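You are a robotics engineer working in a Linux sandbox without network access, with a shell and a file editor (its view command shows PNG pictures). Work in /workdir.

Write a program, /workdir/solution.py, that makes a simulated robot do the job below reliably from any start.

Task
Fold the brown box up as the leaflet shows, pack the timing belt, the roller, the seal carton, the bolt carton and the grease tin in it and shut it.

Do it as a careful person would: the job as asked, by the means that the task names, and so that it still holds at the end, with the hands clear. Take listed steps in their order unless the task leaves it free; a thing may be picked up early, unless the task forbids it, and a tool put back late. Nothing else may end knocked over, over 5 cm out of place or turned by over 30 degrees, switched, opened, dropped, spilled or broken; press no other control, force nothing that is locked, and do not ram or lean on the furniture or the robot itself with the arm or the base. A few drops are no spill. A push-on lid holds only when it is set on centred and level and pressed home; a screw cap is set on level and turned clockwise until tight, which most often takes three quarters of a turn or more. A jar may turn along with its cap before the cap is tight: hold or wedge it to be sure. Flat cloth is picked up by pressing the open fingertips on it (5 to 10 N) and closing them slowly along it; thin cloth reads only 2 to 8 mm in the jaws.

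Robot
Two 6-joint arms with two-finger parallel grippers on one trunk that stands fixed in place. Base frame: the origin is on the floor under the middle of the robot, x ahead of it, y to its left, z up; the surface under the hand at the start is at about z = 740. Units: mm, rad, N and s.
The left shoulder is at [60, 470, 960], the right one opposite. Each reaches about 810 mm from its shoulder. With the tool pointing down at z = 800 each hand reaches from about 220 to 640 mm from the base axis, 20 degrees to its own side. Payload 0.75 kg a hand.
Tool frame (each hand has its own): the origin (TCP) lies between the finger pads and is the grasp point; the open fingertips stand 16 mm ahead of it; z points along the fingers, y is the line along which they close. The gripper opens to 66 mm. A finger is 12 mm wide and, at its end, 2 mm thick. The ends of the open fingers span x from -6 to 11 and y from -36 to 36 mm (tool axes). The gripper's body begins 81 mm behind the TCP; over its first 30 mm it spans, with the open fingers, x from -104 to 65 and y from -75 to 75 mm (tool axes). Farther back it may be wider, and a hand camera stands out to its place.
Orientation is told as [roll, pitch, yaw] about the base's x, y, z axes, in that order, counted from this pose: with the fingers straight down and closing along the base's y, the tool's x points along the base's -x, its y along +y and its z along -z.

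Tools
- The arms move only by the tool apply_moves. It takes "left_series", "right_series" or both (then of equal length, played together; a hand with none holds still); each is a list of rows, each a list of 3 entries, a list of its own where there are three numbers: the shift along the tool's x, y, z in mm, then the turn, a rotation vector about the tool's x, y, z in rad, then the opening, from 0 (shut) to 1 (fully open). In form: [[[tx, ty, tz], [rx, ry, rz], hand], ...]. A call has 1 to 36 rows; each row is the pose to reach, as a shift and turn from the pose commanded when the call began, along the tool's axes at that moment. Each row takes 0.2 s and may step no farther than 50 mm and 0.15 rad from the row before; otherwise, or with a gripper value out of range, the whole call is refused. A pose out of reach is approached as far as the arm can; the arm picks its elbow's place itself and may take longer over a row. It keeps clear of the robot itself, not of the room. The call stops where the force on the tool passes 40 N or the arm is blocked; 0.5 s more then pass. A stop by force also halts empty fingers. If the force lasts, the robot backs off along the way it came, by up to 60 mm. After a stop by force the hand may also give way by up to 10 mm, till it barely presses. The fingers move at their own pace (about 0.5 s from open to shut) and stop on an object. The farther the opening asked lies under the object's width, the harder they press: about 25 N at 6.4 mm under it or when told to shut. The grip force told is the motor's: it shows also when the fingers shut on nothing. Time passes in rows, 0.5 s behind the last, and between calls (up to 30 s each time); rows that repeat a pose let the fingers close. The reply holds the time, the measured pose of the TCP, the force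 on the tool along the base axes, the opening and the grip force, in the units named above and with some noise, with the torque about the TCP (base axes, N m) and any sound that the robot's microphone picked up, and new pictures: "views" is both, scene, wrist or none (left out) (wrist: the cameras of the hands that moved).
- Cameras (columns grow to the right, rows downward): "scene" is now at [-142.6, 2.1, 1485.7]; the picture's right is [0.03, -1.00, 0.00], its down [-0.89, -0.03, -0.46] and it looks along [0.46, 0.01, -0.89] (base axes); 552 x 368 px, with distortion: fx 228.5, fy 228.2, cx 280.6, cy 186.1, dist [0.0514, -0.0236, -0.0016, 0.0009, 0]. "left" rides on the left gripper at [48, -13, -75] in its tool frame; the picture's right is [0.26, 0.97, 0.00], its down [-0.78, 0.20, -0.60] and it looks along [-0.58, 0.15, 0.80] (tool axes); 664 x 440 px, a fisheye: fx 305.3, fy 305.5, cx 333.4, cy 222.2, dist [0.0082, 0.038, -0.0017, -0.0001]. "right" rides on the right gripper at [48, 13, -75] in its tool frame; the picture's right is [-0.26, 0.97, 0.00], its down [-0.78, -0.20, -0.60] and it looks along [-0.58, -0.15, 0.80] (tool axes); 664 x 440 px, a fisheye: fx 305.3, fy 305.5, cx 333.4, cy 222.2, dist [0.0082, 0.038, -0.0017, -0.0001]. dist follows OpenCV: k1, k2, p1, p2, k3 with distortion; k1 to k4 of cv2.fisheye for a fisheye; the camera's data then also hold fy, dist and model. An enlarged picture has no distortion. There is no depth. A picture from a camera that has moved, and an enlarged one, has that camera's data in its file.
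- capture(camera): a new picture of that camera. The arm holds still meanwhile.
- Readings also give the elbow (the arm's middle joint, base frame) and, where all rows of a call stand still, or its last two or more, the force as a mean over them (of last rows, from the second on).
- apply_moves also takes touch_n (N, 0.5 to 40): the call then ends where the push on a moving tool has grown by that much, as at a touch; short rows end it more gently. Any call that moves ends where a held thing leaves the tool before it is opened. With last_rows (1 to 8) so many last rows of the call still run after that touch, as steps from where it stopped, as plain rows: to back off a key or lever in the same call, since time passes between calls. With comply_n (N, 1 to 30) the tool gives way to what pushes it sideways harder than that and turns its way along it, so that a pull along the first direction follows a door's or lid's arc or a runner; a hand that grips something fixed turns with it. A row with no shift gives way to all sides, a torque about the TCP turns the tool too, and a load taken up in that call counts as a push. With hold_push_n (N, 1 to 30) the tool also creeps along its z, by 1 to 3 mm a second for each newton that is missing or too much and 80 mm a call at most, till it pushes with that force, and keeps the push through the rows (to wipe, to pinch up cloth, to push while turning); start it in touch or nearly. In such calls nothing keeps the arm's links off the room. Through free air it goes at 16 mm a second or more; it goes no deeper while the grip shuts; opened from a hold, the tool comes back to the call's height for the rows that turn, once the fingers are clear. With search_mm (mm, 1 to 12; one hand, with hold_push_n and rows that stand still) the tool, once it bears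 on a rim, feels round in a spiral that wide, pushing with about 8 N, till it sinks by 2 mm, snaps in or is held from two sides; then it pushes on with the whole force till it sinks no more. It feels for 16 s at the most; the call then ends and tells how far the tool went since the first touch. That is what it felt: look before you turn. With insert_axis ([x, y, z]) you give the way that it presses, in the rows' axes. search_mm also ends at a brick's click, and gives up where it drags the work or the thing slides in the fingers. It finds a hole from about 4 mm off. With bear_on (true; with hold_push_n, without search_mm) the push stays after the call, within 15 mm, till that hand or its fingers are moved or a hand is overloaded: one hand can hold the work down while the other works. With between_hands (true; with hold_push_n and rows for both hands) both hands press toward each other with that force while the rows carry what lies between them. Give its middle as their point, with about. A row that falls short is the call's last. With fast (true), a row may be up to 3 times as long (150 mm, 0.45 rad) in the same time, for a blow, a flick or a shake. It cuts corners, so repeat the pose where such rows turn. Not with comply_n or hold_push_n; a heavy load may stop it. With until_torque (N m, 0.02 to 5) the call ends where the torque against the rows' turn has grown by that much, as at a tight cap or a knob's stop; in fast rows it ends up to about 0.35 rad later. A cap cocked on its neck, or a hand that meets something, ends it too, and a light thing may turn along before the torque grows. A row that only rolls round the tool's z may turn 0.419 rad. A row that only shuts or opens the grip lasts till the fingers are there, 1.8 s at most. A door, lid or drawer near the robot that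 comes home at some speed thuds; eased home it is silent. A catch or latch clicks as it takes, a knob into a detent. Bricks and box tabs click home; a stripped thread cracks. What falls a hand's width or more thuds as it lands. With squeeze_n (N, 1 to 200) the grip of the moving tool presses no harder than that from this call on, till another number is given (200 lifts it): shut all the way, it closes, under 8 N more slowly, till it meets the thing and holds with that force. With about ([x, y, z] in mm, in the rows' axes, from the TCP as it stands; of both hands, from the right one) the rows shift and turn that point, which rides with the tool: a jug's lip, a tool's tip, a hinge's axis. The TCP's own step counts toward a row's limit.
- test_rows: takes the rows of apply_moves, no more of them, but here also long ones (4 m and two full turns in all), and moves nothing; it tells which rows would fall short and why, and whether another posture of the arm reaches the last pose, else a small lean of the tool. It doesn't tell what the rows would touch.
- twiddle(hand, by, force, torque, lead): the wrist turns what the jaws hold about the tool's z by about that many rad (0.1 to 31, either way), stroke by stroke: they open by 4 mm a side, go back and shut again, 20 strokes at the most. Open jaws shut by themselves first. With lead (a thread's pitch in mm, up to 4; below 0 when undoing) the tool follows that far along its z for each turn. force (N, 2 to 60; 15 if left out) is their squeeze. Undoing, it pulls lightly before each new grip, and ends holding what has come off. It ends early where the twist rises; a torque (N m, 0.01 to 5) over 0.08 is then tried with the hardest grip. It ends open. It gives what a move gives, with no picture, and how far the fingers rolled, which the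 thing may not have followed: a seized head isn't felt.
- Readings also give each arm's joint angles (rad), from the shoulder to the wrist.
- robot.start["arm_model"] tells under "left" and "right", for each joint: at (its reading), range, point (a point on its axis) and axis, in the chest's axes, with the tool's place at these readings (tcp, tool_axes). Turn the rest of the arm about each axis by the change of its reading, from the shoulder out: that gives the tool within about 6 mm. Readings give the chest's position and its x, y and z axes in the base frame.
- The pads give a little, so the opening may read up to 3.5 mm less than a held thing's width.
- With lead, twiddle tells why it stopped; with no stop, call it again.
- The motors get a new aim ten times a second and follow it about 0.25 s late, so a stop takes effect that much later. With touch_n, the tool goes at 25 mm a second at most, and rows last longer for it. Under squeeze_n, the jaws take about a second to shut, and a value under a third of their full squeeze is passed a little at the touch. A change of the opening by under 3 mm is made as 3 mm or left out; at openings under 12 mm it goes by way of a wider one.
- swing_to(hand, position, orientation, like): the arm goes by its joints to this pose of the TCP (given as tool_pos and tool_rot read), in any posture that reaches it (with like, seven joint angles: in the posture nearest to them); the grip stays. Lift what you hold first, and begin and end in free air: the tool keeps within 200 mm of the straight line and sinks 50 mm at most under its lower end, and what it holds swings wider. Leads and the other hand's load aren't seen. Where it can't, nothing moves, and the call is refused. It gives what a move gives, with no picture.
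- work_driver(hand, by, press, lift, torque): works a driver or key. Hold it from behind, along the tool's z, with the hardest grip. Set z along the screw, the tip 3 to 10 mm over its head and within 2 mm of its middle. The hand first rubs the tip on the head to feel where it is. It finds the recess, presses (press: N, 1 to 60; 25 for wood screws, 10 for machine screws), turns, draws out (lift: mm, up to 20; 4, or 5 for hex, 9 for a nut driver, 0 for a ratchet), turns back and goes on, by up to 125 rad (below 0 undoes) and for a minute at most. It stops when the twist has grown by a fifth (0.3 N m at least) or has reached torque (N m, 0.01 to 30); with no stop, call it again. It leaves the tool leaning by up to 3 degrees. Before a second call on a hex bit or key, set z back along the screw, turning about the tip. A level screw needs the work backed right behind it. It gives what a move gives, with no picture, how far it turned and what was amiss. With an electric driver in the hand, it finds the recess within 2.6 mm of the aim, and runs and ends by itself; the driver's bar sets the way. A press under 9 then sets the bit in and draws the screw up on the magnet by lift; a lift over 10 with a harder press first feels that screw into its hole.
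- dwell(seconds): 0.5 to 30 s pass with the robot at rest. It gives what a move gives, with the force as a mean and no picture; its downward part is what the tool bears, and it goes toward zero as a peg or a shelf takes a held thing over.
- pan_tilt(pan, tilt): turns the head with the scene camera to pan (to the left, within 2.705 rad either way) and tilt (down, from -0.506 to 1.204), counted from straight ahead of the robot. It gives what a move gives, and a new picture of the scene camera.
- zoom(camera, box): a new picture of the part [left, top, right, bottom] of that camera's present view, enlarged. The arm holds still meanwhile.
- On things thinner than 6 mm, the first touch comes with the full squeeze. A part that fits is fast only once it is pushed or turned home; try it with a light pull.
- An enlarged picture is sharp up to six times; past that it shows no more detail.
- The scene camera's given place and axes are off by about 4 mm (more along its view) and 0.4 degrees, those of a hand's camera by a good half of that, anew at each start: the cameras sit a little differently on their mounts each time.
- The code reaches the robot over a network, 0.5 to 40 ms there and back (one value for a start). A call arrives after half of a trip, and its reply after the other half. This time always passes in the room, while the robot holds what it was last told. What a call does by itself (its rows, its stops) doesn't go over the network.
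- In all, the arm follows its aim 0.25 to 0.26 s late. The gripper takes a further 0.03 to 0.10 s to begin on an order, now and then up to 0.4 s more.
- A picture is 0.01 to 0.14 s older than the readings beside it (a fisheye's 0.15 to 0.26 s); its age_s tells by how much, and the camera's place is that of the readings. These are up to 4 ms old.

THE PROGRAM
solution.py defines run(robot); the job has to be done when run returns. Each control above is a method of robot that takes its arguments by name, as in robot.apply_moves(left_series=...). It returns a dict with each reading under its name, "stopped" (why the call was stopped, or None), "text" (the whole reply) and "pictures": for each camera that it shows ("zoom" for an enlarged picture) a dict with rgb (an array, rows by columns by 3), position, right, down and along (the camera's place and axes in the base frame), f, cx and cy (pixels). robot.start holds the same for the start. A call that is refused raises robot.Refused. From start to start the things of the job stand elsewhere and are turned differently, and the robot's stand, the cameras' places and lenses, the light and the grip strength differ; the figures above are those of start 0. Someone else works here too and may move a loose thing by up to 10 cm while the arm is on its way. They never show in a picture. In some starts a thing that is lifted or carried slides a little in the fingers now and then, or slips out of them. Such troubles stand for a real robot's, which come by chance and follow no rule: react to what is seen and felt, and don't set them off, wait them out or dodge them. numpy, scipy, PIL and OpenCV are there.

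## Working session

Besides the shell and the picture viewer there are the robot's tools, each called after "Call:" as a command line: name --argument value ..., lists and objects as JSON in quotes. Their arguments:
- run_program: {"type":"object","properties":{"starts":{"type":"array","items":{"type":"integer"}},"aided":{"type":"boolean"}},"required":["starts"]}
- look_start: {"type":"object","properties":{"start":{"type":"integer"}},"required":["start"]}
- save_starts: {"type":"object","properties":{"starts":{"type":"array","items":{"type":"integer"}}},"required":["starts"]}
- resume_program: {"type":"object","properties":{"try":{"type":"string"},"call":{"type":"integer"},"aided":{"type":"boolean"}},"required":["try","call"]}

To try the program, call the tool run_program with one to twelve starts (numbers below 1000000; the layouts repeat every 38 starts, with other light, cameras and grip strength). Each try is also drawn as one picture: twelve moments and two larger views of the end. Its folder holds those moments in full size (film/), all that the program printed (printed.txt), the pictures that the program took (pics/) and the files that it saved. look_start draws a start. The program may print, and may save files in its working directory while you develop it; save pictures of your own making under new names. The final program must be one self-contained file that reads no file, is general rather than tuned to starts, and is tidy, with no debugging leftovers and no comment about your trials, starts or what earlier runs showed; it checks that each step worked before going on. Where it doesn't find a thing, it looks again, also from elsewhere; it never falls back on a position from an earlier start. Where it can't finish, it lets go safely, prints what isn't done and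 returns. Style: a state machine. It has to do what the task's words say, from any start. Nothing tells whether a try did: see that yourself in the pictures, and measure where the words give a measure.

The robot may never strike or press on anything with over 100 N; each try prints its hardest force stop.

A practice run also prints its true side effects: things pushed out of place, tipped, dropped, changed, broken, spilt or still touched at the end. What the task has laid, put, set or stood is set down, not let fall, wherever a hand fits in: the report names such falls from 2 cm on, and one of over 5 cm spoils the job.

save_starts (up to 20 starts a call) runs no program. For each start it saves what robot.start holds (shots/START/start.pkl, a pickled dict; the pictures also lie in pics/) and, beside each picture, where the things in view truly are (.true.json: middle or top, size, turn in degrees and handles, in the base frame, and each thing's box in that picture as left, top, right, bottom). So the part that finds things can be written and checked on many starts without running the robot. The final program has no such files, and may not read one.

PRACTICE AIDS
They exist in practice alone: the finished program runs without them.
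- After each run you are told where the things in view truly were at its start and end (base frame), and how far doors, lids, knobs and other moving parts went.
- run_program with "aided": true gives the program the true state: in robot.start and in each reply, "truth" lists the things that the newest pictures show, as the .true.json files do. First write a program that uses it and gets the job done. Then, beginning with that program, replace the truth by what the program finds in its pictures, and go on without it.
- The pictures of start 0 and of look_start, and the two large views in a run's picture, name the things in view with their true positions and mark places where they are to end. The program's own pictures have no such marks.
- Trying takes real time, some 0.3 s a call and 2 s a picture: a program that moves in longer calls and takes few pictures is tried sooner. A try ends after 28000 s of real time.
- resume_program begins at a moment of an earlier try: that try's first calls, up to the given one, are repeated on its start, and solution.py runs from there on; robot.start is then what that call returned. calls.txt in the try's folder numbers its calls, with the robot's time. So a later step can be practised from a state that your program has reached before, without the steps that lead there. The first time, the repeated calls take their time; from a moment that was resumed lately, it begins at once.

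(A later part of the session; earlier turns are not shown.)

```bash
cd /workdir && cat src/p3_vision.py src/p4_bench.py
```

```text
# ------------------------------------------------------------------------------------------- pictures

# Where the open fingers stand in the right hand's picture, in rad from its middle; the left one is mirrored.
OWN_FINGERS = ([(-0.35, -0.22), (-0.25, -0.11), (-0.36, 0.8), (-1.2, 0.8), (-1.2, 0.09), (-0.79, 0.08)],
               [(0.26, -0.38), (1.2, -0.35), (1.2, 0.8), (0.73, 0.8), (0.26, -0.22)])

Edges = namedtuple('Edges', 'panels flat normals pixels')


def tints(colours):
    """Lightness, and red over blue and red over green as shares of it. The table reads 1, 0, 0."""
    red, green, blue = np.moveaxis(colours, -1, 0)
    light = (red + green + blue) / 3 + 0.01
    return light, (red - blue) / light, (red - green) / light


def is_card(light, warm, red):
    return (light > 0.4) & (warm > 0.22) & (warm < 0.95) & (red > 0.15 * warm) & (red < 0.7 * warm)


def is_table(light, warm, red):
    return (light > 0.55) & (light < 1.5) & (abs(warm) < 0.13) & (abs(red) < 0.1)


def is_paper(light, warm, red):
    return (light > 1.35) & (abs(warm) < 0.25) & (abs(red) < 0.12)


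def is_belt(light, warm, red):
    return (light < 0.5) & (abs(warm) * light < 0.08) | is_paper(light, warm, red)


def is_green(light, warm, red):
    return (light > 0.3) & (red < -0.13) & (red < warm - 0.02)


def is_red(light, warm, red):
    return (light > 0.3) & (red > 0.5) & (red > 0.75 * warm)


def is_yellow(light, warm, red):
    return (light > 0.5) & (warm - 2 * red > 0.35) & (warm > 0.5) & (red > -0.15)


# The part of each item that is told by its colour: how far inside its outline, and from which height up.
Mark = namedtuple('Mark', 'test inset bottom label', defaults=(None,))
MARKS = {
    'timing belt': Mark(is_belt, 0, 0, is_paper),
    'roller': Mark(is_green, 7.5, 26),
    'seal carton': Mark(is_red, 0, 0),
    'bolt carton': Mark(is_yellow, 0, 0),
    'grease tin': Mark(is_green, 0, 16),
}


class View:
    """A picture with its camera, in colours relative to the table's. `arm` is the one that carries the camera."""

    def __init__(self, picture, errors, arms, arm=None):
        self.arm, self.name = arm, arm.name if arm else 'scene'
        self.focal = np.array([picture['f'], picture.get('fy', picture['f'])])
        self.centre, self.lens = np.array([picture['cx'], picture['cy']]), picture.get('dist', np.zeros(5))
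        u, _, v = np.linalg.svd(np.column_stack([picture['right'], picture['down'], picture['along']]))
        self.given = np.array(picture['position'], float), u @ v
        if arm:
            self.joints = arm.joints() - arm.offsets
            place, axes = arm.forward(self.joints)[:2]
            self.given = (self.given[0] - place) @ axes, axes.T @ self.given[1]
        self.correct(errors)
        self.free = self.unhidden(picture['rgb'].shape[:2], [other for other in arms if other is not arm])
        self.colours = cv2.GaussianBlur(picture['rgb'].astype(np.float32), (0, 0), 0.6)
        self.colours /= self.table_colour()

    def correct(self, errors):
        """Place the camera. The errors are its shift and turn, and for a hand's camera the joints' zero errors."""
        self.place, self.axes = self.given[0] + errors[:3], rotation(errors[3:6]) @ self.given[1]
        if self.arm:
            place, axes = self.arm.forward(self.joints + errors[6:])[:2]
            self.place, self.axes = place + axes @ self.place, axes @ self.axes

    def pixels(self, points):
        seen, k = (points - self.place) @ self.axes, self.lens
        if self.arm:
            radius = np.hypot(seen[..., :1], seen[..., 1:2]) + 1e-9
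            angle = np.arctan2(radius, seen[..., 2:])
            flat = seen[..., :2] / radius * angle * np.polyval([*k[::-1], 1], angle ** 2)
        else:
            flat = seen[..., :2] / np.maximum(seen[..., 2:], 1)
            flat = flat * np.polyval([k[4], k[1], k[0], 1], np.minimum((flat ** 2).sum(-1, keepdims=True), 3))
        return flat * self.focal + self.centre

    def flatten(self, points):
        """Where the rays through these points meet the table."""
        rays = points - self.place
        return self.place[:2] + rays[..., :2] * (TABLE - self.place[2]) / np.minimum(rays[..., 2:], -10)

    def unhidden(self, shape, arms):
        free = np.ones(shape, np.float32)
        if self.arm:
            free[:] = 0
            cv2.circle(free, tuple(self.centre.astype(int).tolist()), int(1.05 * self.focal[0]), 1, -1)
            for finger in OWN_FINGERS:
                cv2.fillPoly(free, [np.int32(finger * self.focal * (self.arm.sign, 1) + self.centre)], 0)
        ring = heading(np.arange(0, 360, 36)).T
        for *centre, radius in np.vstack([arm.spheres() for arm in arms]):
            ray = unit(centre - self.place)
            if ray @ self.axes[:, 2] > 0.3:
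                across = unit(np.cross(ray, self.axes[:, 0]))
                limb = centre + (radius + 5) * ring @ [across, np.cross(ray, across)]
                cv2.fillConvexPoly(free, np.int32(self.pixels(limb)), 0)
        return free

    def hide(self, corners):
        pixels = self.pixels(corners)
        if np.abs(pixels).max() < 2000:
            cv2.fillConvexPoly(self.free, cv2.convexHull(np.int32(pixels)), 0)

    def sample(self, pixels):
        """The colours at these pixels, and whether nothing of the robot covers them."""
        colours, free = (cv2.remap(layer, pixels.astype(np.float32), None, cv2.INTER_LINEAR)
                         for layer in (self.colours, self.free))
        return colours, free > 0.99

    def shows(self, ground):
        """Whether points on the table are in front of the robot's platform and not seen too flatly."""
        edge = self.flatten(np.array([PLATFORM_EDGE + 8, 0, PLATFORM_TOP]))[0]
        reach = np.linalg.norm(ground[..., :2] - self.place[:2], axis=-1)
        return (ground[..., 0] > edge) & (reach < 2.2 * (self.place[2] - TABLE))

    def table_colour(self):
        ground = grid((230, -480), (800, 560), 6)
        colours, free = self.sample(self.pixels(ground))
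        colours = colours[free & self.shows(ground) & (colours.sum(-1) > 150)]
        if len(colours) < 50:
            raise Trouble(f'the {self.name} camera sees too little of the table')
        warm = tints(colours)[1]
        return np.percentile(colours[warm < np.percentile(warm, 10) + 0.07], 45, axis=0)

    # ---- the box's outline

    def rim(self, box):
        """Points on the box's silhouette: their panels, their flat coordinates, their shadows, the way out."""
        rows, polygons = [], []
        for index, (panel, corners) in enumerate(zip(PANELS.values(), box.corners())):
            ring = hull(self.flatten(corners))
            polygons.append(self.flatten(corners[ring]))
            for a, b, out in zip(ring, np.roll(ring, -1), outward(polygons[-1])):
                length = np.linalg.norm(corners[b] - corners[a])
                share = np.arange(3, length - 2.5, 4)[:, None] / length
                rows.append(np.hstack([share * 0 + index, panel.corners[a] + share * (panel.corners[b] - panel.corners[a]),
                                       self.flatten(corners[a] + share * (corners[b] - corners[a])), share * 0 + out]))
        rows = np.vstack(rows)
        for polygon, step in product(polygons, (1, 5)):
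            rows = rows[outside(polygon, rows[:, 4:6] + step * rows[:, 6:]) > 0]
        rows = rows[self.shows(rows[:, 4:6])]
        return rows[:, 0].astype(int), rows[:, 1:4], rows[:, 4:6], rows[:, 6:]

    def edges(self, box, reach):
        """Where the card ends in the picture, within `reach` pixels of where it is expected to."""
        panels, flat, shadows, out = self.rim(box)
        if not len(panels):
            return Edges(panels, flat, shadows, shadows)
        here, along, beyond = (self.pixels(np.c_[shadows + step, np.full(len(out), TABLE)])
                               for step in (0, out[:, ::-1] * (1, -1), out))
        normals = (along - here)[:, ::-1] * (1, -1) / np.linalg.norm(along - here, axis=1)[:, None]
        normals *= np.sign((normals * (beyond - here)).sum(1))[:, None]
        steps, each = np.arange(-reach - 3, reach + 3.1, 0.5), np.arange(len(here))
        colours, free = self.sample(here[:, None] + normals[:, None] * steps[:, None])
        fall = -gaussian_filter1d(colours[..., 0] - colours[..., 2], 1.5, axis=1, order=1)
        peak = 6 + np.argmax((fall * np.roll(free, 6, 1) * np.roll(free, -6, 1))[:, 6:-6], axis=1)
        before, top, after = (fall[each, peak + k] for k in (-1, 0, 1))
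        shift = (before - after) / (2 * (before - 2 * top + after) - 1e-9)
        light, warm, _ = tints(colours[each, peak + 6])
        good = (free[each, peak - 6] & free[each, peak + 6] & is_card(*tints(colours[each, peak - 6]))
                & (warm < 0.2) & (light > 0.45) & (abs(shift) < 1))
        found = here + normals * (steps[peak] + shift / 2)[:, None]
        return Edges(panels[good], flat[good], normals[good], found[good])


def misfit(box, views, edges):
    """How many pixels the model's edges lie from the ones that were found."""
    axes, shifts = (np.array(part) for part in zip(*box.frames().values()))
    return np.concatenate([
        ((view.pixels(np.einsum('nij,nj->ni', axes[e.panels], e.flat) + shifts[e.panels]) - e.pixels) * e.normals).sum(1)
        for view, e in zip(views, edges)])


class Patch:
    """A piece of the table as one view shows it: +1 where a colour is, -1 where it is not, 0 where hidden."""

    def __init__(self, view, low, high, step, test):
        self.view, self.step, self.ground = view, step, grid(low, high, step)
        colours, free = view.sample(view.pixels(self.ground))
        tint = tints(colours)
        self.marked = test(*tint)
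        self.known = free & view.shows(self.ground) & (self.marked | (tint[0] > 0.4))
        self.marked &= self.known
        self.votes = self.vote()

    def vote(self):
        return cv2.GaussianBlur(np.float32(2 * self.marked - 1) * self.known, (0, 0), 1.2) * self.step ** 2

    def cover(self, bodies):
        cover = np.zeros(self.known.shape, np.uint8)
        for corners in bodies:
            cells = (self.view.flatten(corners) - self.ground[0, 0, :2])[:, ::-1] / self.step
            cv2.fillConvexPoly(cover, cv2.convexHull(np.int32(cells * 16)), 1, shift=4)
        return cover

    def score(self, bodies):
        return self.votes[self.cover(bodies) > 0].sum()

    def agreement(self, bodies):
        """The share of the bodies' outline and of the colour near it that is common to both, and the share in view."""
        cover = self.cover(bodies)
        near = cv2.dilate(cover, np.ones((1 + 2 * round(12 / self.step),) * 2, np.uint8)) > 0
        seen = (cover > 0) & self.known
        return (seen & self.marked).sum() / max(1, (seen | near & self.marked).sum()), seen.sum() / max(1, cover.sum())

    def blobs(self, smallest):
        """Masks of the coloured regions of at least this area, with their print and holes filled."""
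        closed = cv2.morphologyEx(np.uint8(self.marked), cv2.MORPH_CLOSE, np.ones((1 + 2 * round(3 / self.step),) * 2))
        for contour in cv2.findContours(closed, cv2.RETR_EXTERNAL, cv2.CHAIN_APPROX_SIMPLE)[0]:
            if cv2.contourArea(cv2.convexHull(contour)) * self.step ** 2 > smallest:
                yield cv2.fillConvexPoly(np.zeros_like(closed), cv2.convexHull(contour), 1) > 0


def box_patch(view, box, margin, step):
    shadows = view.flatten(np.vstack(box.corners()))
    return Patch(view, np.maximum(shadows.min(0) - margin, (150, -700)), np.minimum(shadows.max(0) + margin, 900),
                 step, is_card)


def search_box(view, box):
    """The place where the box, bent as it is, best fits the card in a wide view."""
    patch, best = box_patch(view, box, 320, 4), []
    for turn in np.radians(np.arange(-48, 49, 4)):
        turned = box.changed((0, 0, turn - box.place[2]))
        cover = patch.cover(turned.corners())
        shape = 1.5 * np.float32(cover) - 0.5 * cv2.dilate(cover, np.ones((9, 9)))
        anchor = np.int32((box.place[:2] - patch.ground[0, 0, :2]) / 4)
        scores = cv2.filter2D(patch.votes, -1, shape, anchor=tuple(anchor[::-1].tolist()), borderType=cv2.BORDER_CONSTANT)
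        cell = np.unravel_index(scores.argmax(), scores.shape)
        best.append((scores.max(), turned.changed(np.r_[(cell - anchor) * 4, 0])))
    return max(best, key=lambda entry: entry[0])[1]


def fit_box(views, box, loose=(), bent=()):
    """The box as the views show it, and how well. The `bent` creases may be a little off, the `loose` ones far."""
    patches, expected = [box_patch(view, box, 70, 2) for view in views], box.angles

    def score(trial):
        corners = trial.corners()
        return (sum(patch.score(corners) for patch in patches)
                - 0.05 * sum((trial.angles[name] - expected[name]) ** 2 for name in loose))

    for _ in range(2):
        for name in loose:
            angles = np.arange(-48 if 'ear' in name else 0, 113, 4)
            box = max((box.changed(angles={name: angle}) for angle in angles), key=score)
        box = box.changed(climb(lambda by: score(box.changed(by)), ZERO, (4, 4, 0.02)))
    names = [name for name in PANELS if name in loose or name in bent]
    spread = np.r_[5, 5, 0.02, [8 if name in loose else 1.5 for name in names]]

    def varied(x):
        return box.changed(x[:3], {name: box.angles[name] + by for name, by in zip(names, x[3:])})

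    change = np.zeros(len(spread))
    for reach in (8, 5, 3):
        edges = [view.edges(varied(change), reach) for view in views]
        change = estimate(lambda x: misfit(varied(x), views, edges), spread, reach / 4, change)
    box = varied(change)
    return box, patches[0].agreement(box.corners())[0]


def fit_cameras(views, box):
    """The errors of all cameras and joints that make these views of the flat blank agree, and the blank's place."""
    hand = [3] * 3 + [0.004] * 3 + [0.01, 0.01, 0.01, 0.03, 0.03, 0.1]
    spread = np.r_[15, 15, 0.02, [4] * 3, [0.007] * 3, hand, hand]

    def apply(x):
        errors = {'scene': x[3:9], 'left': x[9:21], 'right': x[21:]}
        for view in views:
            view.correct(errors[view.name])
        return box.changed(x[:3]), errors

    change = np.zeros(len(spread))
    for reach in (40, 28, 18, 11, 7, 4, 3):
        edges = [view.edges(apply(change)[0], reach if view.arm else min(reach, 8)) for view in views]
        change = estimate(lambda x: misfit(apply(x)[0], views, edges), spread, reach / 3, change)
    box, errors = apply(change)
    for name in errors:
        good = sum((abs(misfit(box, [view], [e])) < 1.5).sum() for view, e in zip(views, edges) if view.name == name)
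        if good < (100 if name == 'scene' else 400):
            raise Trouble(f'the {name} camera\'s pictures of the blank do not fit together')
    return box, errors


def find_item(view, name, low, high, screen):
    """The item of this name within a part of the table, or None. Pictures on the `screen` don't count."""
    kind, mark, shadow, found = KINDS[name], MARKS[name], view.flatten(screen), []
    wide = Patch(view, np.subtract(low, 60), np.add(high, 60), 2, mark.test)
    area = (kind.size[0] - 2 * mark.inset) * (kind.size[1] - 2 * mark.inset)
    for blob in wide.blobs(0.4 * area):
        middle = wide.ground[blob].mean(0)
        if blob.sum() * 4 > 4 * area or outside(shadow[hull(shadow)], middle[:2]) < 0:
            continue
        foot = middle + (view.place - middle) * (mark.bottom + kind.size[2]) / 2 / (view.place[2] - TABLE)
        patch = Patch(view, middle[:2] - 0.9 * kind.size[0] - 10, middle[:2] + 0.9 * kind.size[0] + 10, 1, mark.test)
        shape = max(patch.blobs(0), key=np.sum, default=None)
        if shape is None or (shape & patch.marked).sum() < 0.55 * (shape & patch.known).sum():
            continue
        patch.marked, patch.known = shape, patch.known | shape
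        patch.votes = patch.vote()

        def placed(x):
            return Item(name, (x[0], x[1], TABLE), x[2])

        def score(x):
            return patch.score([placed(x).corners(mark.inset, mark.bottom)])

        turning = kind.shape != 'round'
        start = max((np.r_[foot[:2], turn] for turn in np.radians(np.arange(0, 180 if turning else 1, 6))), key=score)
        item = placed(climb(score, start, (2, 2, 0.04 * turning)))
        common, in_view = patch.agreement([item.corners(mark.inset, mark.bottom)])
        top = grid(item.foot - 15, item.foot + 15, 2) + kind.size[2] * UP
        labelled = not mark.label or mark.label(*tints(view.sample(view.pixels(top))[0])).mean() > 0.3
        if common > 0.72 and in_view > 0.6 and labelled and np.all((item.foot[:2] > low) & (item.foot[:2] < high)):
            found.append((common, item))
    return max(found, key=lambda entry: entry[0])[1] if found else None


def find_leaflet(view):
    """The leaflet's foot line: its x and the y of its middle."""
    patch = Patch(view, (400, -450), (800, 450), 2, is_paper)
    patch.marked = cv2.morphologyEx(np.uint8(patch.marked), cv2.MORPH_OPEN, np.ones((3, 3))) > 0
    blob = max(patch.blobs(20000), key=np.sum, default=None)
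    if blob is None:
        raise Trouble('the leaflet is not in view')
    points = patch.ground[blob]
    foot = np.percentile(points[:, 0], 1) - 2
    ends = points[abs(points[:, 0] - foot - 20) < 4, 1]
    return np.array([foot, (ends.min() + ends.max()) / 2])


# ------------------------------------------------------------------------------------------- the bench

WORK_LOW, WORK_HIGH = np.array([215, -640]), np.array([840, 640])
TABLE_TOP = block((0, -1500, 600), (1500, 1500, TABLE))


class Bench:
    """What is known about the table and the things on it, and the ways of looking at them."""

    def __init__(self, body):
        self.body = body
        self.errors = {'scene': np.zeros(6), 'left': np.zeros(12), 'right': np.zeros(12)}
        self.overview = self.box = self.leaflet = self.floor_plan = None
        self.furniture = [*OWN_BODY, block((520, -1500, 600), (1500, 1500, 1100))]
        self.items, self.bent = {}, set()

    def solids(self, box=False):
        """The furniture and the items, and on request the table and the box."""
        solids = self.furniture + [item.solid() for item in self.items.values()]
        return Solids(solids + ([TABLE_TOP, *self.box.solids()] if box else []))

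    # ---- pictures

    def zoom(self, points):
        """An enlarged view of these points from the head."""
        pixels, size = self.overview.pixels(np.array(points, float)), self.overview.free.shape[::-1]
        frame = np.r_[np.maximum(pixels.min(0) - 4, 0), np.minimum(pixels.max(0) + 4, size)]
        picture = self.body.robot.zoom(camera='scene', box=frame.astype(int).tolist())['pictures']['zoom']
        return View(picture, self.errors['scene'], self.body.arms)

    def zoom_table(self, low, high):
        return self.zoom(list(product((low[0], high[0]), (low[1], high[1]), (TABLE, TABLE + 30))))

    def zoom_box(self):
        corners = np.vstack(self.box.corners())
        return self.zoom([*corners, *(self.box.at(x, y, 0) for x in (-200, 200) for y in (-260, 430))])

    def wrist(self, arm):
        arm.wait(0.4, views='wrist')
        return View(self.body.last['pictures'][arm.name], self.errors[arm.name], self.body.arms, arm)

    # ---- the room

    def survey(self):
        """Find the leaflet, the blank, the items and the free parts of the table."""
        picture = self.body.robot.pan_tilt(pan=0.0, tilt=0.95)['pictures']['scene']
        self.overview = View(picture, self.errors['scene'], self.body.arms)
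        view = self.zoom_table((180, -450), (760, 450))
        self.box, agreement = fit_box([view], search_box(view, Box(400, -80, 0)))
        if agreement < 0.9:
            raise Trouble('the blank is not in view')
        self.leaflet = find_leaflet(view)
        self.find_items()
        self.map_table()

    def map_table(self):
        plan = Patch(self.overview, (200, -800), (900, 800), 4, is_table)
        things = plan.cover(self.box.corners() + [item.corners() for item in self.items.values()])
        plan.marked |= cv2.dilate(things, np.ones((7, 7))) > 0
        self.floor_plan, (foot, middle) = plan, self.leaflet
        x, y = plan.ground[:, 0, 0], plan.ground[0, :, 1]
        bare = plan.marked[(x > max(foot - 330, 280)) & (x < foot + 120)].mean(0)
        right = y[(y < -400) & (bare < 0.5)].max(initial=-800)
        left = y[(y > middle + 350) & (bare < 0.85)].min(initial=800)
        self.furniture = [
            *OWN_BODY,
            block((0, -215, 0), (60, 215, 310), pitch(np.radians(26)), np.array([foot, middle, TABLE])),
            block((foot + 40, middle - 215, TABLE), (foot + 300, middle + 215, TABLE + 80)),
            block((foot + 260, -1500, 0), (1500, 1500, 2000)),
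            block((0, -1500, 0), (1500, min(right - 90, -620), 970)),
            block((250, left, 0), (1500, 1500, TABLE + 35)),
            block((foot - 120, left + 100, 0), (1500, 1500, TABLE + 320))]

    def spot(self, view, names=KINDS, low=WORK_LOW, high=WORK_HIGH):
        """Note the items that a view shows; returns their names."""
        sheet = np.r_[self.leaflet, TABLE] + [(x, y, z) for x, z in ((0, 0), (135, 280)) for y in (-205, 205)]
        found = {name: find_item(view, name, low, high, sheet) for name in names}
        for name, item in found.items():
            if item:
                self.items[name] = item
                item.foot += self.in_box(item) * CARD * (view.place - item.foot) / (view.place[2] - TABLE)
        return [name for name in found if found[name]]

    def find_items(self, names=KINDS):
        """Look over the table from the head, part by part, until these items are found; returns the missing ones."""
        missing = list(names)
        parts = [(WORK_LOW, (WORK_HIGH[0], -150)), ((WORK_LOW[0], 100), WORK_HIGH), ((200, -300), (700, 300))]
        if len(missing) == 1 and missing[0] in self.items:
            foot = self.items[missing[0]].foot[:2]
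            parts.insert(0, (foot - 150, foot + 150))
        for low, high in parts:
            if missing:
                found = self.spot(self.zoom_table(low, high), missing)
                missing = [name for name in missing if name not in found]
        return missing

    def wall_gap(self, item):
        """How far an item keeps from the walls, inside the box."""
        flat = self.box.local(item.corners())[:, :2]
        return min((flat - (-100, -83.5)).min(), ((100, 90) - flat).min())

    def in_box(self, item):
        return self.wall_gap(item) > -6

    def contents(self):
        return [item for item in self.items.values() if self.in_box(item)]

    # ---- the box

    def look(self, *loose, arm=None):
        """Measure the box's place and creases from the head, and from a hand too if one is given."""
        views = [self.zoom_box()] + ([self.wrist(arm)] if arm else [])
        for view, item in product(views, self.contents()):
            view.hide(item.corners(-3))
        box, agreement = fit_box(views, self.box, loose, self.bent)
        if agreement < 0.9:
            views[0] = self.zoom_table((180, -500), (760, 500))
            box, agreement = max((box, agreement), fit_box(views, search_box(views[0], self.box), loose, self.bent),
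                                 fit_box(views, self.box, {*loose, *self.bent}), key=lambda fit: fit[1])
        if agreement < 0.8:
            raise Trouble('the box does not look as expected')
        self.move_box(box)
        self.bent.update(loose)
        return views[0]

    def move_box(self, box):
        """Note where the box is now; what lies in it goes along."""
        for item in self.contents():
            item.foot, item.turn = box.at(*self.box.local(item.foot)), item.turn + box.place[2] - self.box.place[2]
        self.box = box

    def expect(self, **angles):
        self.box = self.box.changed(angles={name.replace('_', ' '): angle for name, angle in angles.items()})
```

```bash
cd /workdir && sed -n 1,330p src/p5_skills.py
```

```text
# ------------------------------------------------------------------------------------------- using the hands

class Hands:
    """Moves that every step needs."""

    def __init__(self, body, bench):
        self.body, self.bench = body, bench
        self.left, self.right = body.arms

    def easiest(self, arm, options, ways, liking=lambda option: 0):
        """The option whose ways the arm takes with the most room to spare."""
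        solids = self.bench.solids()
        ease, option = max(((arm.ease(ways(option), solids) + liking(option), option) for option in options),
                           key=lambda entry: entry[0])
        if ease < -0.5:
            raise Trouble(f'the {arm.name} hand cannot get to its work')
        return option

    def approach(self, arm, way, finger=0, height=70):
        """Go to a pose from straight above."""
        above = Way(np.r_[way.tip[:2], max(way.tip[2], TABLE + height)], way.axes, way.opening)
        arm.travel(above, self.bench.solids(box=True), finger)
        if way.tip[2] < above.tip[2]:
            arm.move(way, finger=finger)

    def lift_off(self, arm, height=80, opening=None):
        """Stop pushing, then rise."""
        tip, opening = arm.tip(), arm.row.opening if opening is None else opening
        arm.move(Way(tip, arm.axes, opening), Way(np.r_[tip[:2], max(tip[2], TABLE + height)], arm.axes, opening),
                 squeeze_n=200)

    def park(self, *arms):
        for arm in arms or self.body.arms:
            rest = Way(np.array([280, -arm.sign * 500, 1020]), FINGERS_DOWN, OPEN)
            if np.linalg.norm(arm.tip() - rest.tip) > 30:
                arm.travel(rest, self.bench.solids(box=self.bench.box is not None))

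    def withdraw(self, arm):
        """Let go of whatever the hand touches and back it out of the work."""
        opening = min(OPEN, arm.width + 12) if arm.width > 1.5 else 0
        arm.load = arm.load[:0]
        tip, back = arm.tip(), -arm.axes[:, 2]
        arm.row = arm.row._replace(opening=opening)
        for way_out in back / max(back[2], 0.5), UP:
            ways = [Way(tip, arm.axes, opening, rows=3), Way(tip + way_out * max(20, TABLE + 90 - tip[2]), arm.axes, opening)]
            if all(arm.solve(way) is not None for way in ways):
                return arm.move(*ways, squeeze_n=200)
        arm.wait(0.6, squeeze_n=200)

    def hold(self, arm, y, closing, lean, opening, force):
        """Pin the blank to the table with both fingertips at Y = y, the wrist leaning along Y."""
        box = self.bench.box
        way = Way(box.at(0, y, 4 + 5 * abs(np.sin(np.radians(lean)))), box.tool(closing, lean * EY), opening)
        self.approach(arm, way._replace(tip=way.tip + 10 * UP))
        arm.bear(way, force)
        if arm.tip()[2] > way.tip[2] + 8:
            raise Trouble(f'the {arm.name} hand came down on something')

    def peer(self, arm, y, *loose, height=90):
        """Measure the box with this hand's camera above its middle line. Notices if the box has moved away."""
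        box = self.bench.box

        def ways(option):
            side, lean = option
            return [Way(box.at(0, y, height), box.tool(side * EX, -side * lean * EY), OPEN)]

        def near(option):
            q = arm.solve(ways(option)[0])
            return 0 if q is None else -0.1 * np.abs(q - arm.row.joints).max() + 0.002 * option[1]

        arm.travel(ways(self.easiest(arm, product((1, -1), (15, 0, -15)), ways, liking=near))[0],
                   self.bench.solids(box=True))
        self.bench.look(*loose, arm=arm)
        if np.linalg.norm(self.bench.box.origin - box.origin) > 20:
            raise Trouble('the box has been moved')
        return self.bench.box.angles

    def drag(self, goal):
        """Slide the blank over the table with the fingertips of both hands."""
        box, force, ends = self.bench.box, 17, {}
        for arm, y in (self.right, -25), (self.left, 235):
            def ways(option):
                x, closing, lean = option
                return [Way(pose.at(x, y, 4), pose.tool(closing * EY, -lean * EX), OPEN) for pose in (box, goal)]

            options = product((-40, 0, 40), (1, -1), (0, 15))
            ends[arm] = ways(self.easiest(arm, options, ways, liking=lambda o: -0.002 * (abs(o[0]) + o[2])))
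            self.approach(arm, ends[arm][0]._replace(tip=ends[arm][0].tip + 10 * UP))
        self.body.play({arm: arm.line([start._replace(push=-force * UP)], step=5) for arm, (start, _) in ends.items()})
        if any(arm.tip()[2] > TABLE + 14 for arm in ends):
            raise Trouble('a hand came down on something')
        targets = {arm: arm.tip() + 1.1 * (end.tip - start.tip) for arm, (start, end) in ends.items()}
        for harder in (1, 1.15, 1.3):
            rest = {arm: (targets[arm] - arm.tip()) * (1, 1, 0) for arm in ends}
            distance = max(map(np.linalg.norm, rest.values()))
            if distance < 3:
                break
            plans = {}
            for arm, (_, end) in ends.items():
                push = force * (0.5 * harder * rest[arm] / max(np.linalg.norm(rest[arm]), 4) - UP)
                plans[arm] = arm.line([Way(targets[arm] - rest[arm], arm.axes, OPEN, push, 2),
                                       Way(targets[arm], end.axes, OPEN, push, int(distance / 8) + 2)])
            self.body.play(plans)
        self.body.play({arm: arm.line([Way(arm.tip(), arm.axes, OPEN, -force * UP, 2), Way(arm.tip(), arm.axes, OPEN, rows=3),
                                       Way(arm.tip() + 70 * UP, arm.axes, OPEN)]) for arm in ends})
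        self.bench.move_box(goal.changed(angles=box.angles))


# A flap that lies flat at first: a point on its crease, the way in from there, its length, the wrist's lean,
# the crease's stiffness in N m per rad, how far below the flap's edge the finger pushes, how far it is overfolded.
Flap = namedtuple('Flap', 'name hinge inward length lean stiffness depth overfold')


class Folding(Hands):
    """Ways of bending the card."""

    def finger_for(self, arm, ways):
        """Which finger (1 or -1) goes on the inner side; the camera is best on the hand's low side."""
        return self.easiest(arm, (1, -1), ways, liking=lambda inner: -0.01 * np.sign(ways(inner)[0].axes[2, 0]))

    def pinch(self, arm, flap, angle, inset=10, farthest=45):
        """Press one finger down inside the crease, close the other on the flap's edge and roll the edge up."""
        box = self.bench.box
        anchor, press = box.at(*(flap.hinge + inset * flap.inward)) + 4 * UP, -10 * UP

        def edge(bend):
            c, s = heading(bend)
            return np.array([inset + flap.length * c + 1.5 * s, flap.length * s - 1.5 * c - 1.5])

        def way(inner, tilt, width, under=0):
            axes = rotation(np.cross(UP, box.axes @ flap.inward) * np.radians(tilt)) @ box.tool(inner * flap.inward, flap.lean)
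            return Way(anchor - inner * axes[:, 1] * under / 2, axes, width - under, press)

        def middle(way, inner):
            return way._replace(tip=way.tip - inner * way.axes[:, 1] * way.opening / 2)

        inner = self.finger_for(arm, lambda side: [middle(way(side, tilt, 55), side) for tilt in (-2, 20, 45)])
        wide, heights = min(OPEN, inset + flap.length + 8), []
        self.approach(arm, Way(anchor + 12 * UP, way(inner, -6, wide).axes, wide), inner, height=60)
        for finger, probe in (-inner, way(inner, -6, wide)._replace(tip=anchor + 3.5 * UP)), (inner, way(inner, 1, wide)):
            arm.move(probe, probe._replace(rows=2), finger=inner, step=5)
            heights.append(arm.tip(finger)[2])
        level = np.degrees((heights[0] - heights[1]) / wide)
        up_finger = edge(angle) @ heading(90 + level)
        width = edge(angle) @ heading(level) - 0.087 * up_finger
        arm.move(way(inner, level, wide), way(inner, level, width + 1), finger=inner)
        press = -22 * UP
        arm.move(way(inner, level, width), way(inner, level, width - 3, 6), finger=inner, squeeze_n=11)
        up_finger, stroke = up_finger if angle > 5 else -1, []
        for bend in np.arange(angle + 5, 150, 5):
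            out, up = edge(bend)
            lifted = np.degrees(np.arctan2(up, out) - np.arcsin(up_finger / np.hypot(out, up)))
            if lifted <= farthest:
                tilt, reached = lifted, bend
                stroke.append(way(inner, tilt, edge(bend) @ heading(tilt) - 0.087 * up_finger - 3, 6))
        arm.move(*stroke, finger=inner)
        arm.move(way(inner, tilt, OPEN), finger=inner, squeeze_n=200)
        back = way(inner, tilt / 2, OPEN)
        arm.move(back, back._replace(push=ZERO), Way(anchor + 50 * UP, back.axes, OPEN), finger=inner)
        return max(angle, spring_back(reached))

    def sweep(self, arm, flap, start, top):
        """Push a flap that already stands up a little round its crease with one finger, as far as `top`."""
        box = self.bench.box
        hinge, inward = box.at(*flap.hinge[:2], CARD / 2), box.axes @ flap.inward
        bent, bias = start / 0.68 + 15, np.zeros(3)

        def directions(angle):
            c, s = heading(angle)
            return UP * s - inward * c, UP * c + inward * s

        def way(inner, angle):
            along, normal = directions(angle)
            depth = max(np.interp(angle, (25, 70), (0, flap.depth)), min(start / 3, 6))
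            tip = hinge + flap.length * along - 1.5 * normal - depth * directions(max(angle, 85))[0]
            force = 1000 * flap.stiffness * spring(angle, bent) / (flap.length - depth * (angle > 85))
            force += np.interp(angle, (133, 145, 160), (0, 5, 8)) * ('side' in flap.name)
            return Way(tip + bias, box.tool(inner * flap.inward, flap.lean), OPEN,
                       force * normal - along * np.interp(angle, (30, 65), (8, 0)))

        inner = self.finger_for(arm, lambda side: [
            way(side, angle)._replace(tip=way(side, angle).tip + 33 * inward) for angle in (start, 90, top)])
        first = way(inner, start)
        outside_flap = Way(first.tip - 9 * inward, first.axes, OPEN, rows=2)
        self.approach(arm, Way(outside_flap.tip + 8 * UP, first.axes, OPEN), -inner)
        arm.move(outside_flap, first._replace(push=first.push / 2, rows=3), first._replace(rows=2), finger=-inner)
        angle = start
        for goal in (30, 60, 90, top - 30, top - 12, top - 4, top, top, top):
            if angle <= goal <= top:
                arm.move(*(way(inner, a) for a in np.linspace(angle, goal, int((goal - angle) / 6) + 2)[1:]), finger=-inner)
                angle = goal
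                if angle >= 60 and np.linalg.norm(arm.force) < 18:
                    error, (along, normal) = way(inner, angle).tip - bias - arm.tip(-inner), directions(angle)
                    bias += 0.9 * normal * (error @ normal) + 0.3 * along * (error @ along) * (angle >= 90)
        arm.wait(2)
        rest, bent = max(start, spring_back(top)), max(bent, top)
        for goal in np.linspace(top, rest, 3)[1:]:
            bias *= 0.3
            arm.move(*(way(inner, a) for a in np.linspace(angle, goal, 6)[1:]), finger=-inner)
            angle = goal
        clear = way(inner, rest).tip - 12 * inward
        arm.move(Way(clear, first.axes, OPEN), Way(clear + 50 * UP, first.axes, OPEN), finger=-inner)
        return rest

    def raise_flap(self, arm, flap, least, viewpoint, carried=()):
        """Bend a flap until it rests at `least` or more. `carried` are creases that may bend along with it."""
        top = flap.overfold
        for _ in range(7):
            angle = self.peer(arm, viewpoint, flap.name, *carried)[flap.name]
            if angle >= least:
                return
            if angle < 24:
                angle = self.pinch(arm, flap, angle * (angle > 4))
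            else:
                angle, top = self.sweep(arm, flap, angle, top), min(top + 3, flap.overfold + 8)
            self.bench.expect(**{flap.name: angle}, **dict.fromkeys(carried, -36 * (angle > 80)))
        raise Trouble(f'the {flap.name} does not stay up')

    def turn_ear(self, arm, side, row, start, top):
        """Push an ear (at X = side, Y = row, each 1 or -1) in round its upright crease with one finger."""
        box, finger, bias, bent = self.bench.box, -side * row, np.zeros(3), start / 0.68 + 15
        root = box.at(side * 103, row * EAR_Y, 17)

        def directions(angle):
            c, s = heading(angle)
            return box.axes @ (-side * s, row * c, 0), box.axes @ (-side * c, -row * s, 0)

        def way(angle, lean):
            (along, normal), (c, s) = directions(angle), heading(angle)
            tip = root + 45 * along - (1.5 + 4.2 * abs(s) + 2 * max(0, -c)) * normal - np.interp(angle, (40, 140), (0, 4)) * UP
            return Way(tip + bias, box.tool(-row * EX, row * lean * EY), OPEN, normal * 130 * spring(angle, bent) / 45)

        def between_fingers(lean):
            return [way(a, lean)._replace(tip=way(a, lean).tip - side * 33 * box.axes[:, 0]) for a in (start, 60, top)]

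        lean = self.easiest(arm, (27, 35, 42, 48), between_fingers, liking=lambda lean: -0.015 * lean)
        beside = Way(way(start, lean).tip - 20 * directions(start)[1], way(start, lean).axes, OPEN)
        self.approach(arm, beside, finger)
        bias += beside.tip - arm.tip(finger)
        angle = start - 4
        arm.move(way(angle, lean), finger=finger)
        for goal in (0, 30, 70, top - 38, top - 18, top - 6, top):
            if goal > angle:
                arm.move(*(way(a, lean) for a in np.linspace(angle, goal, int((goal - angle) / 9) + 2)[1:]), finger=finger)
                angle, along, error = goal, directions(goal)[0], way(goal, lean).tip - bias - arm.tip(finger)
                bias += 0.8 * error - 0.5 * along * (error @ along)
        arm.wait(2)
        rest, bent = spring_back(top), top
        for goal in (top - 25, rest - 13):
            bias *= 0.3
            arm.move(*(way(a, lean) for a in np.linspace(angle, goal, 5)[1:]), finger=finger)
            angle = goal
        arm.move(Way(way(angle, lean).tip - 65 * beside.axes[:, 2], beside.axes, OPEN), finger=finger)
        return rest

    def roll_front(self, arm, x):
        """Lift the inner wall's edge and roll the front wall up and over the ears; ends squeezing both walls."""
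        box, bias = self.bench.box, np.zeros(3)
        start = np.array([box.angles[name] for name in FRONT])

        def way(angles, lean, opening, depth, force, forward):
            turns = np.cumsum(np.maximum(angles, start))
            end = (-HALF_Y, 1.5) + (heading(turns).T * (-1, 1)).T @ (WALL, WALL_TOP, INNER_WALL)
            normal = heading(turns[2])[::-1]
            back = heading(max(turns[2], 113 - lean) if turns[2] < 100 else turns[2]) * (-1, 1)
            y, z = end - 1.5 * normal - depth * back - (np.interp(turns[2], (150, 200), (2, 0)), 0)
            return Way(box.at(x, y, max(z, 3)) + bias, box.tool(EY, -lean * EY), opening,
                       box.axes @ np.r_[0, force * normal + (forward, 0)])

        stages = [stage for stage in FRONT_ROLL if sum(stage[0]) > start.sum() - 15]
        first = way(start, *stages[0][1:3], 9, 0, 0)
        behind = np.r_[0, -heading(start.sum())[::-1]] if start.sum() > 60 else -EY
        self.approach(arm, Way(first.tip + 12 * box.axes @ behind, first.axes, first.opening), 1, height=60)
        arm.move(first, finger=1, step=8)
        for *stage, trim in stages:
            arm.move(way(*stage), finger=1, step=8, turn=0.06)
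            error = way(*stage).tip - arm.tip(1)
            bias += trim * (error - bias) if trim >= 0 else (2 - error[2]) * UP
        arm.move(Way(box.at(x, -80, 22), box.tool(EY), 40), Way(box.at(x, -80, 8), box.tool(EY), 40))
        for pull in (0, 8, 16, 24):
            if arm.width > 11:
                arm.move(Way(box.at(x, -84.5, 7), box.tool(EY), 0, box.axes @ (0, -pull, 0), 4))
                arm.wait(1)
        arm.move(Way(box.at(x, -84.5, 9), box.tool(EY), 0, rows=8), finger=1, squeeze_n=8)

    def press(self, arm, way, forces):
        """Come down on a point and push on it harder and harder."""
        self.approach(arm, way._replace(tip=way.tip + 10 * UP), height=80)
        sideways = arm.settle(way.tip + 10 * UP) * (1, 1, 0)
        for force in forces:
            arm.move(way._replace(push=sideways - force * UP, rows=3))
        arm.move(way._replace(rows=3), way._replace(tip=way.tip + 30 * UP))

    def steady(self, arm):
        """Take hold of a side wall and press the box down on the table."""
        box = self.bench.box

        def ways(option):
            side, closing = option
            return [Way(box.at(side * HALF_X, -35, 32), box.tool(closing * EX, -35 * EY), 22)]

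        way = ways(self.easiest(arm, product((1, -1), (1, -1)), ways, liking=lambda option: 0.1 * option[0]))[0]
        self.approach(arm, way._replace(tip=way.tip + 40 * UP))
        way = arm.descend(way, (30, 20, 8))
        arm.move(way, way._replace(opening=0, rows=7), way._replace(opening=0, push=-10 * UP), squeeze_n=15)
        if not 1 < arm.width < 5:
            raise Trouble('the side wall is not in the fingers')

    def lift_lid(self, arm):
        """Take the lid by its near wing and bend it up, so that a finger fits under it."""
        box = self.bench.box

        def way(bend, opening=0):
            return Way(box.at(-WING_X, *lid_point(0.56 * bend, 0.44 * bend, 125, 20.5)), box.tool(-EX, -0.25 * bend * EY),
                       opening, UP * (bend > 0))

        self.approach(arm, way(0, 26))
        arm.settle(way(0).tip)
        arm.move(way(0)._replace(rows=7), squeeze_n=12)
        arm.move(*map(way, np.arange(7.5, 76, 7.5)))
        arm.wait(1)
        arm.move(*(way(bend)._replace(push=ZERO) for bend in (65, 55, 45, 35)))
        self.lift_off(arm, 200, 26)

    def peg(self, back, lid, along, lean, force=0):
        """The shut fingertips behind the lid, this far along it; their flank bears on its edge while it is low."""
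        box, flank = self.bench.box, 102 - lean
        point = lid_point(back, lid, along, -6)
        if flank > back + lid:
            point = lid_point(back, lid, LID, -6) - (LID - along) * heading(flank)
```

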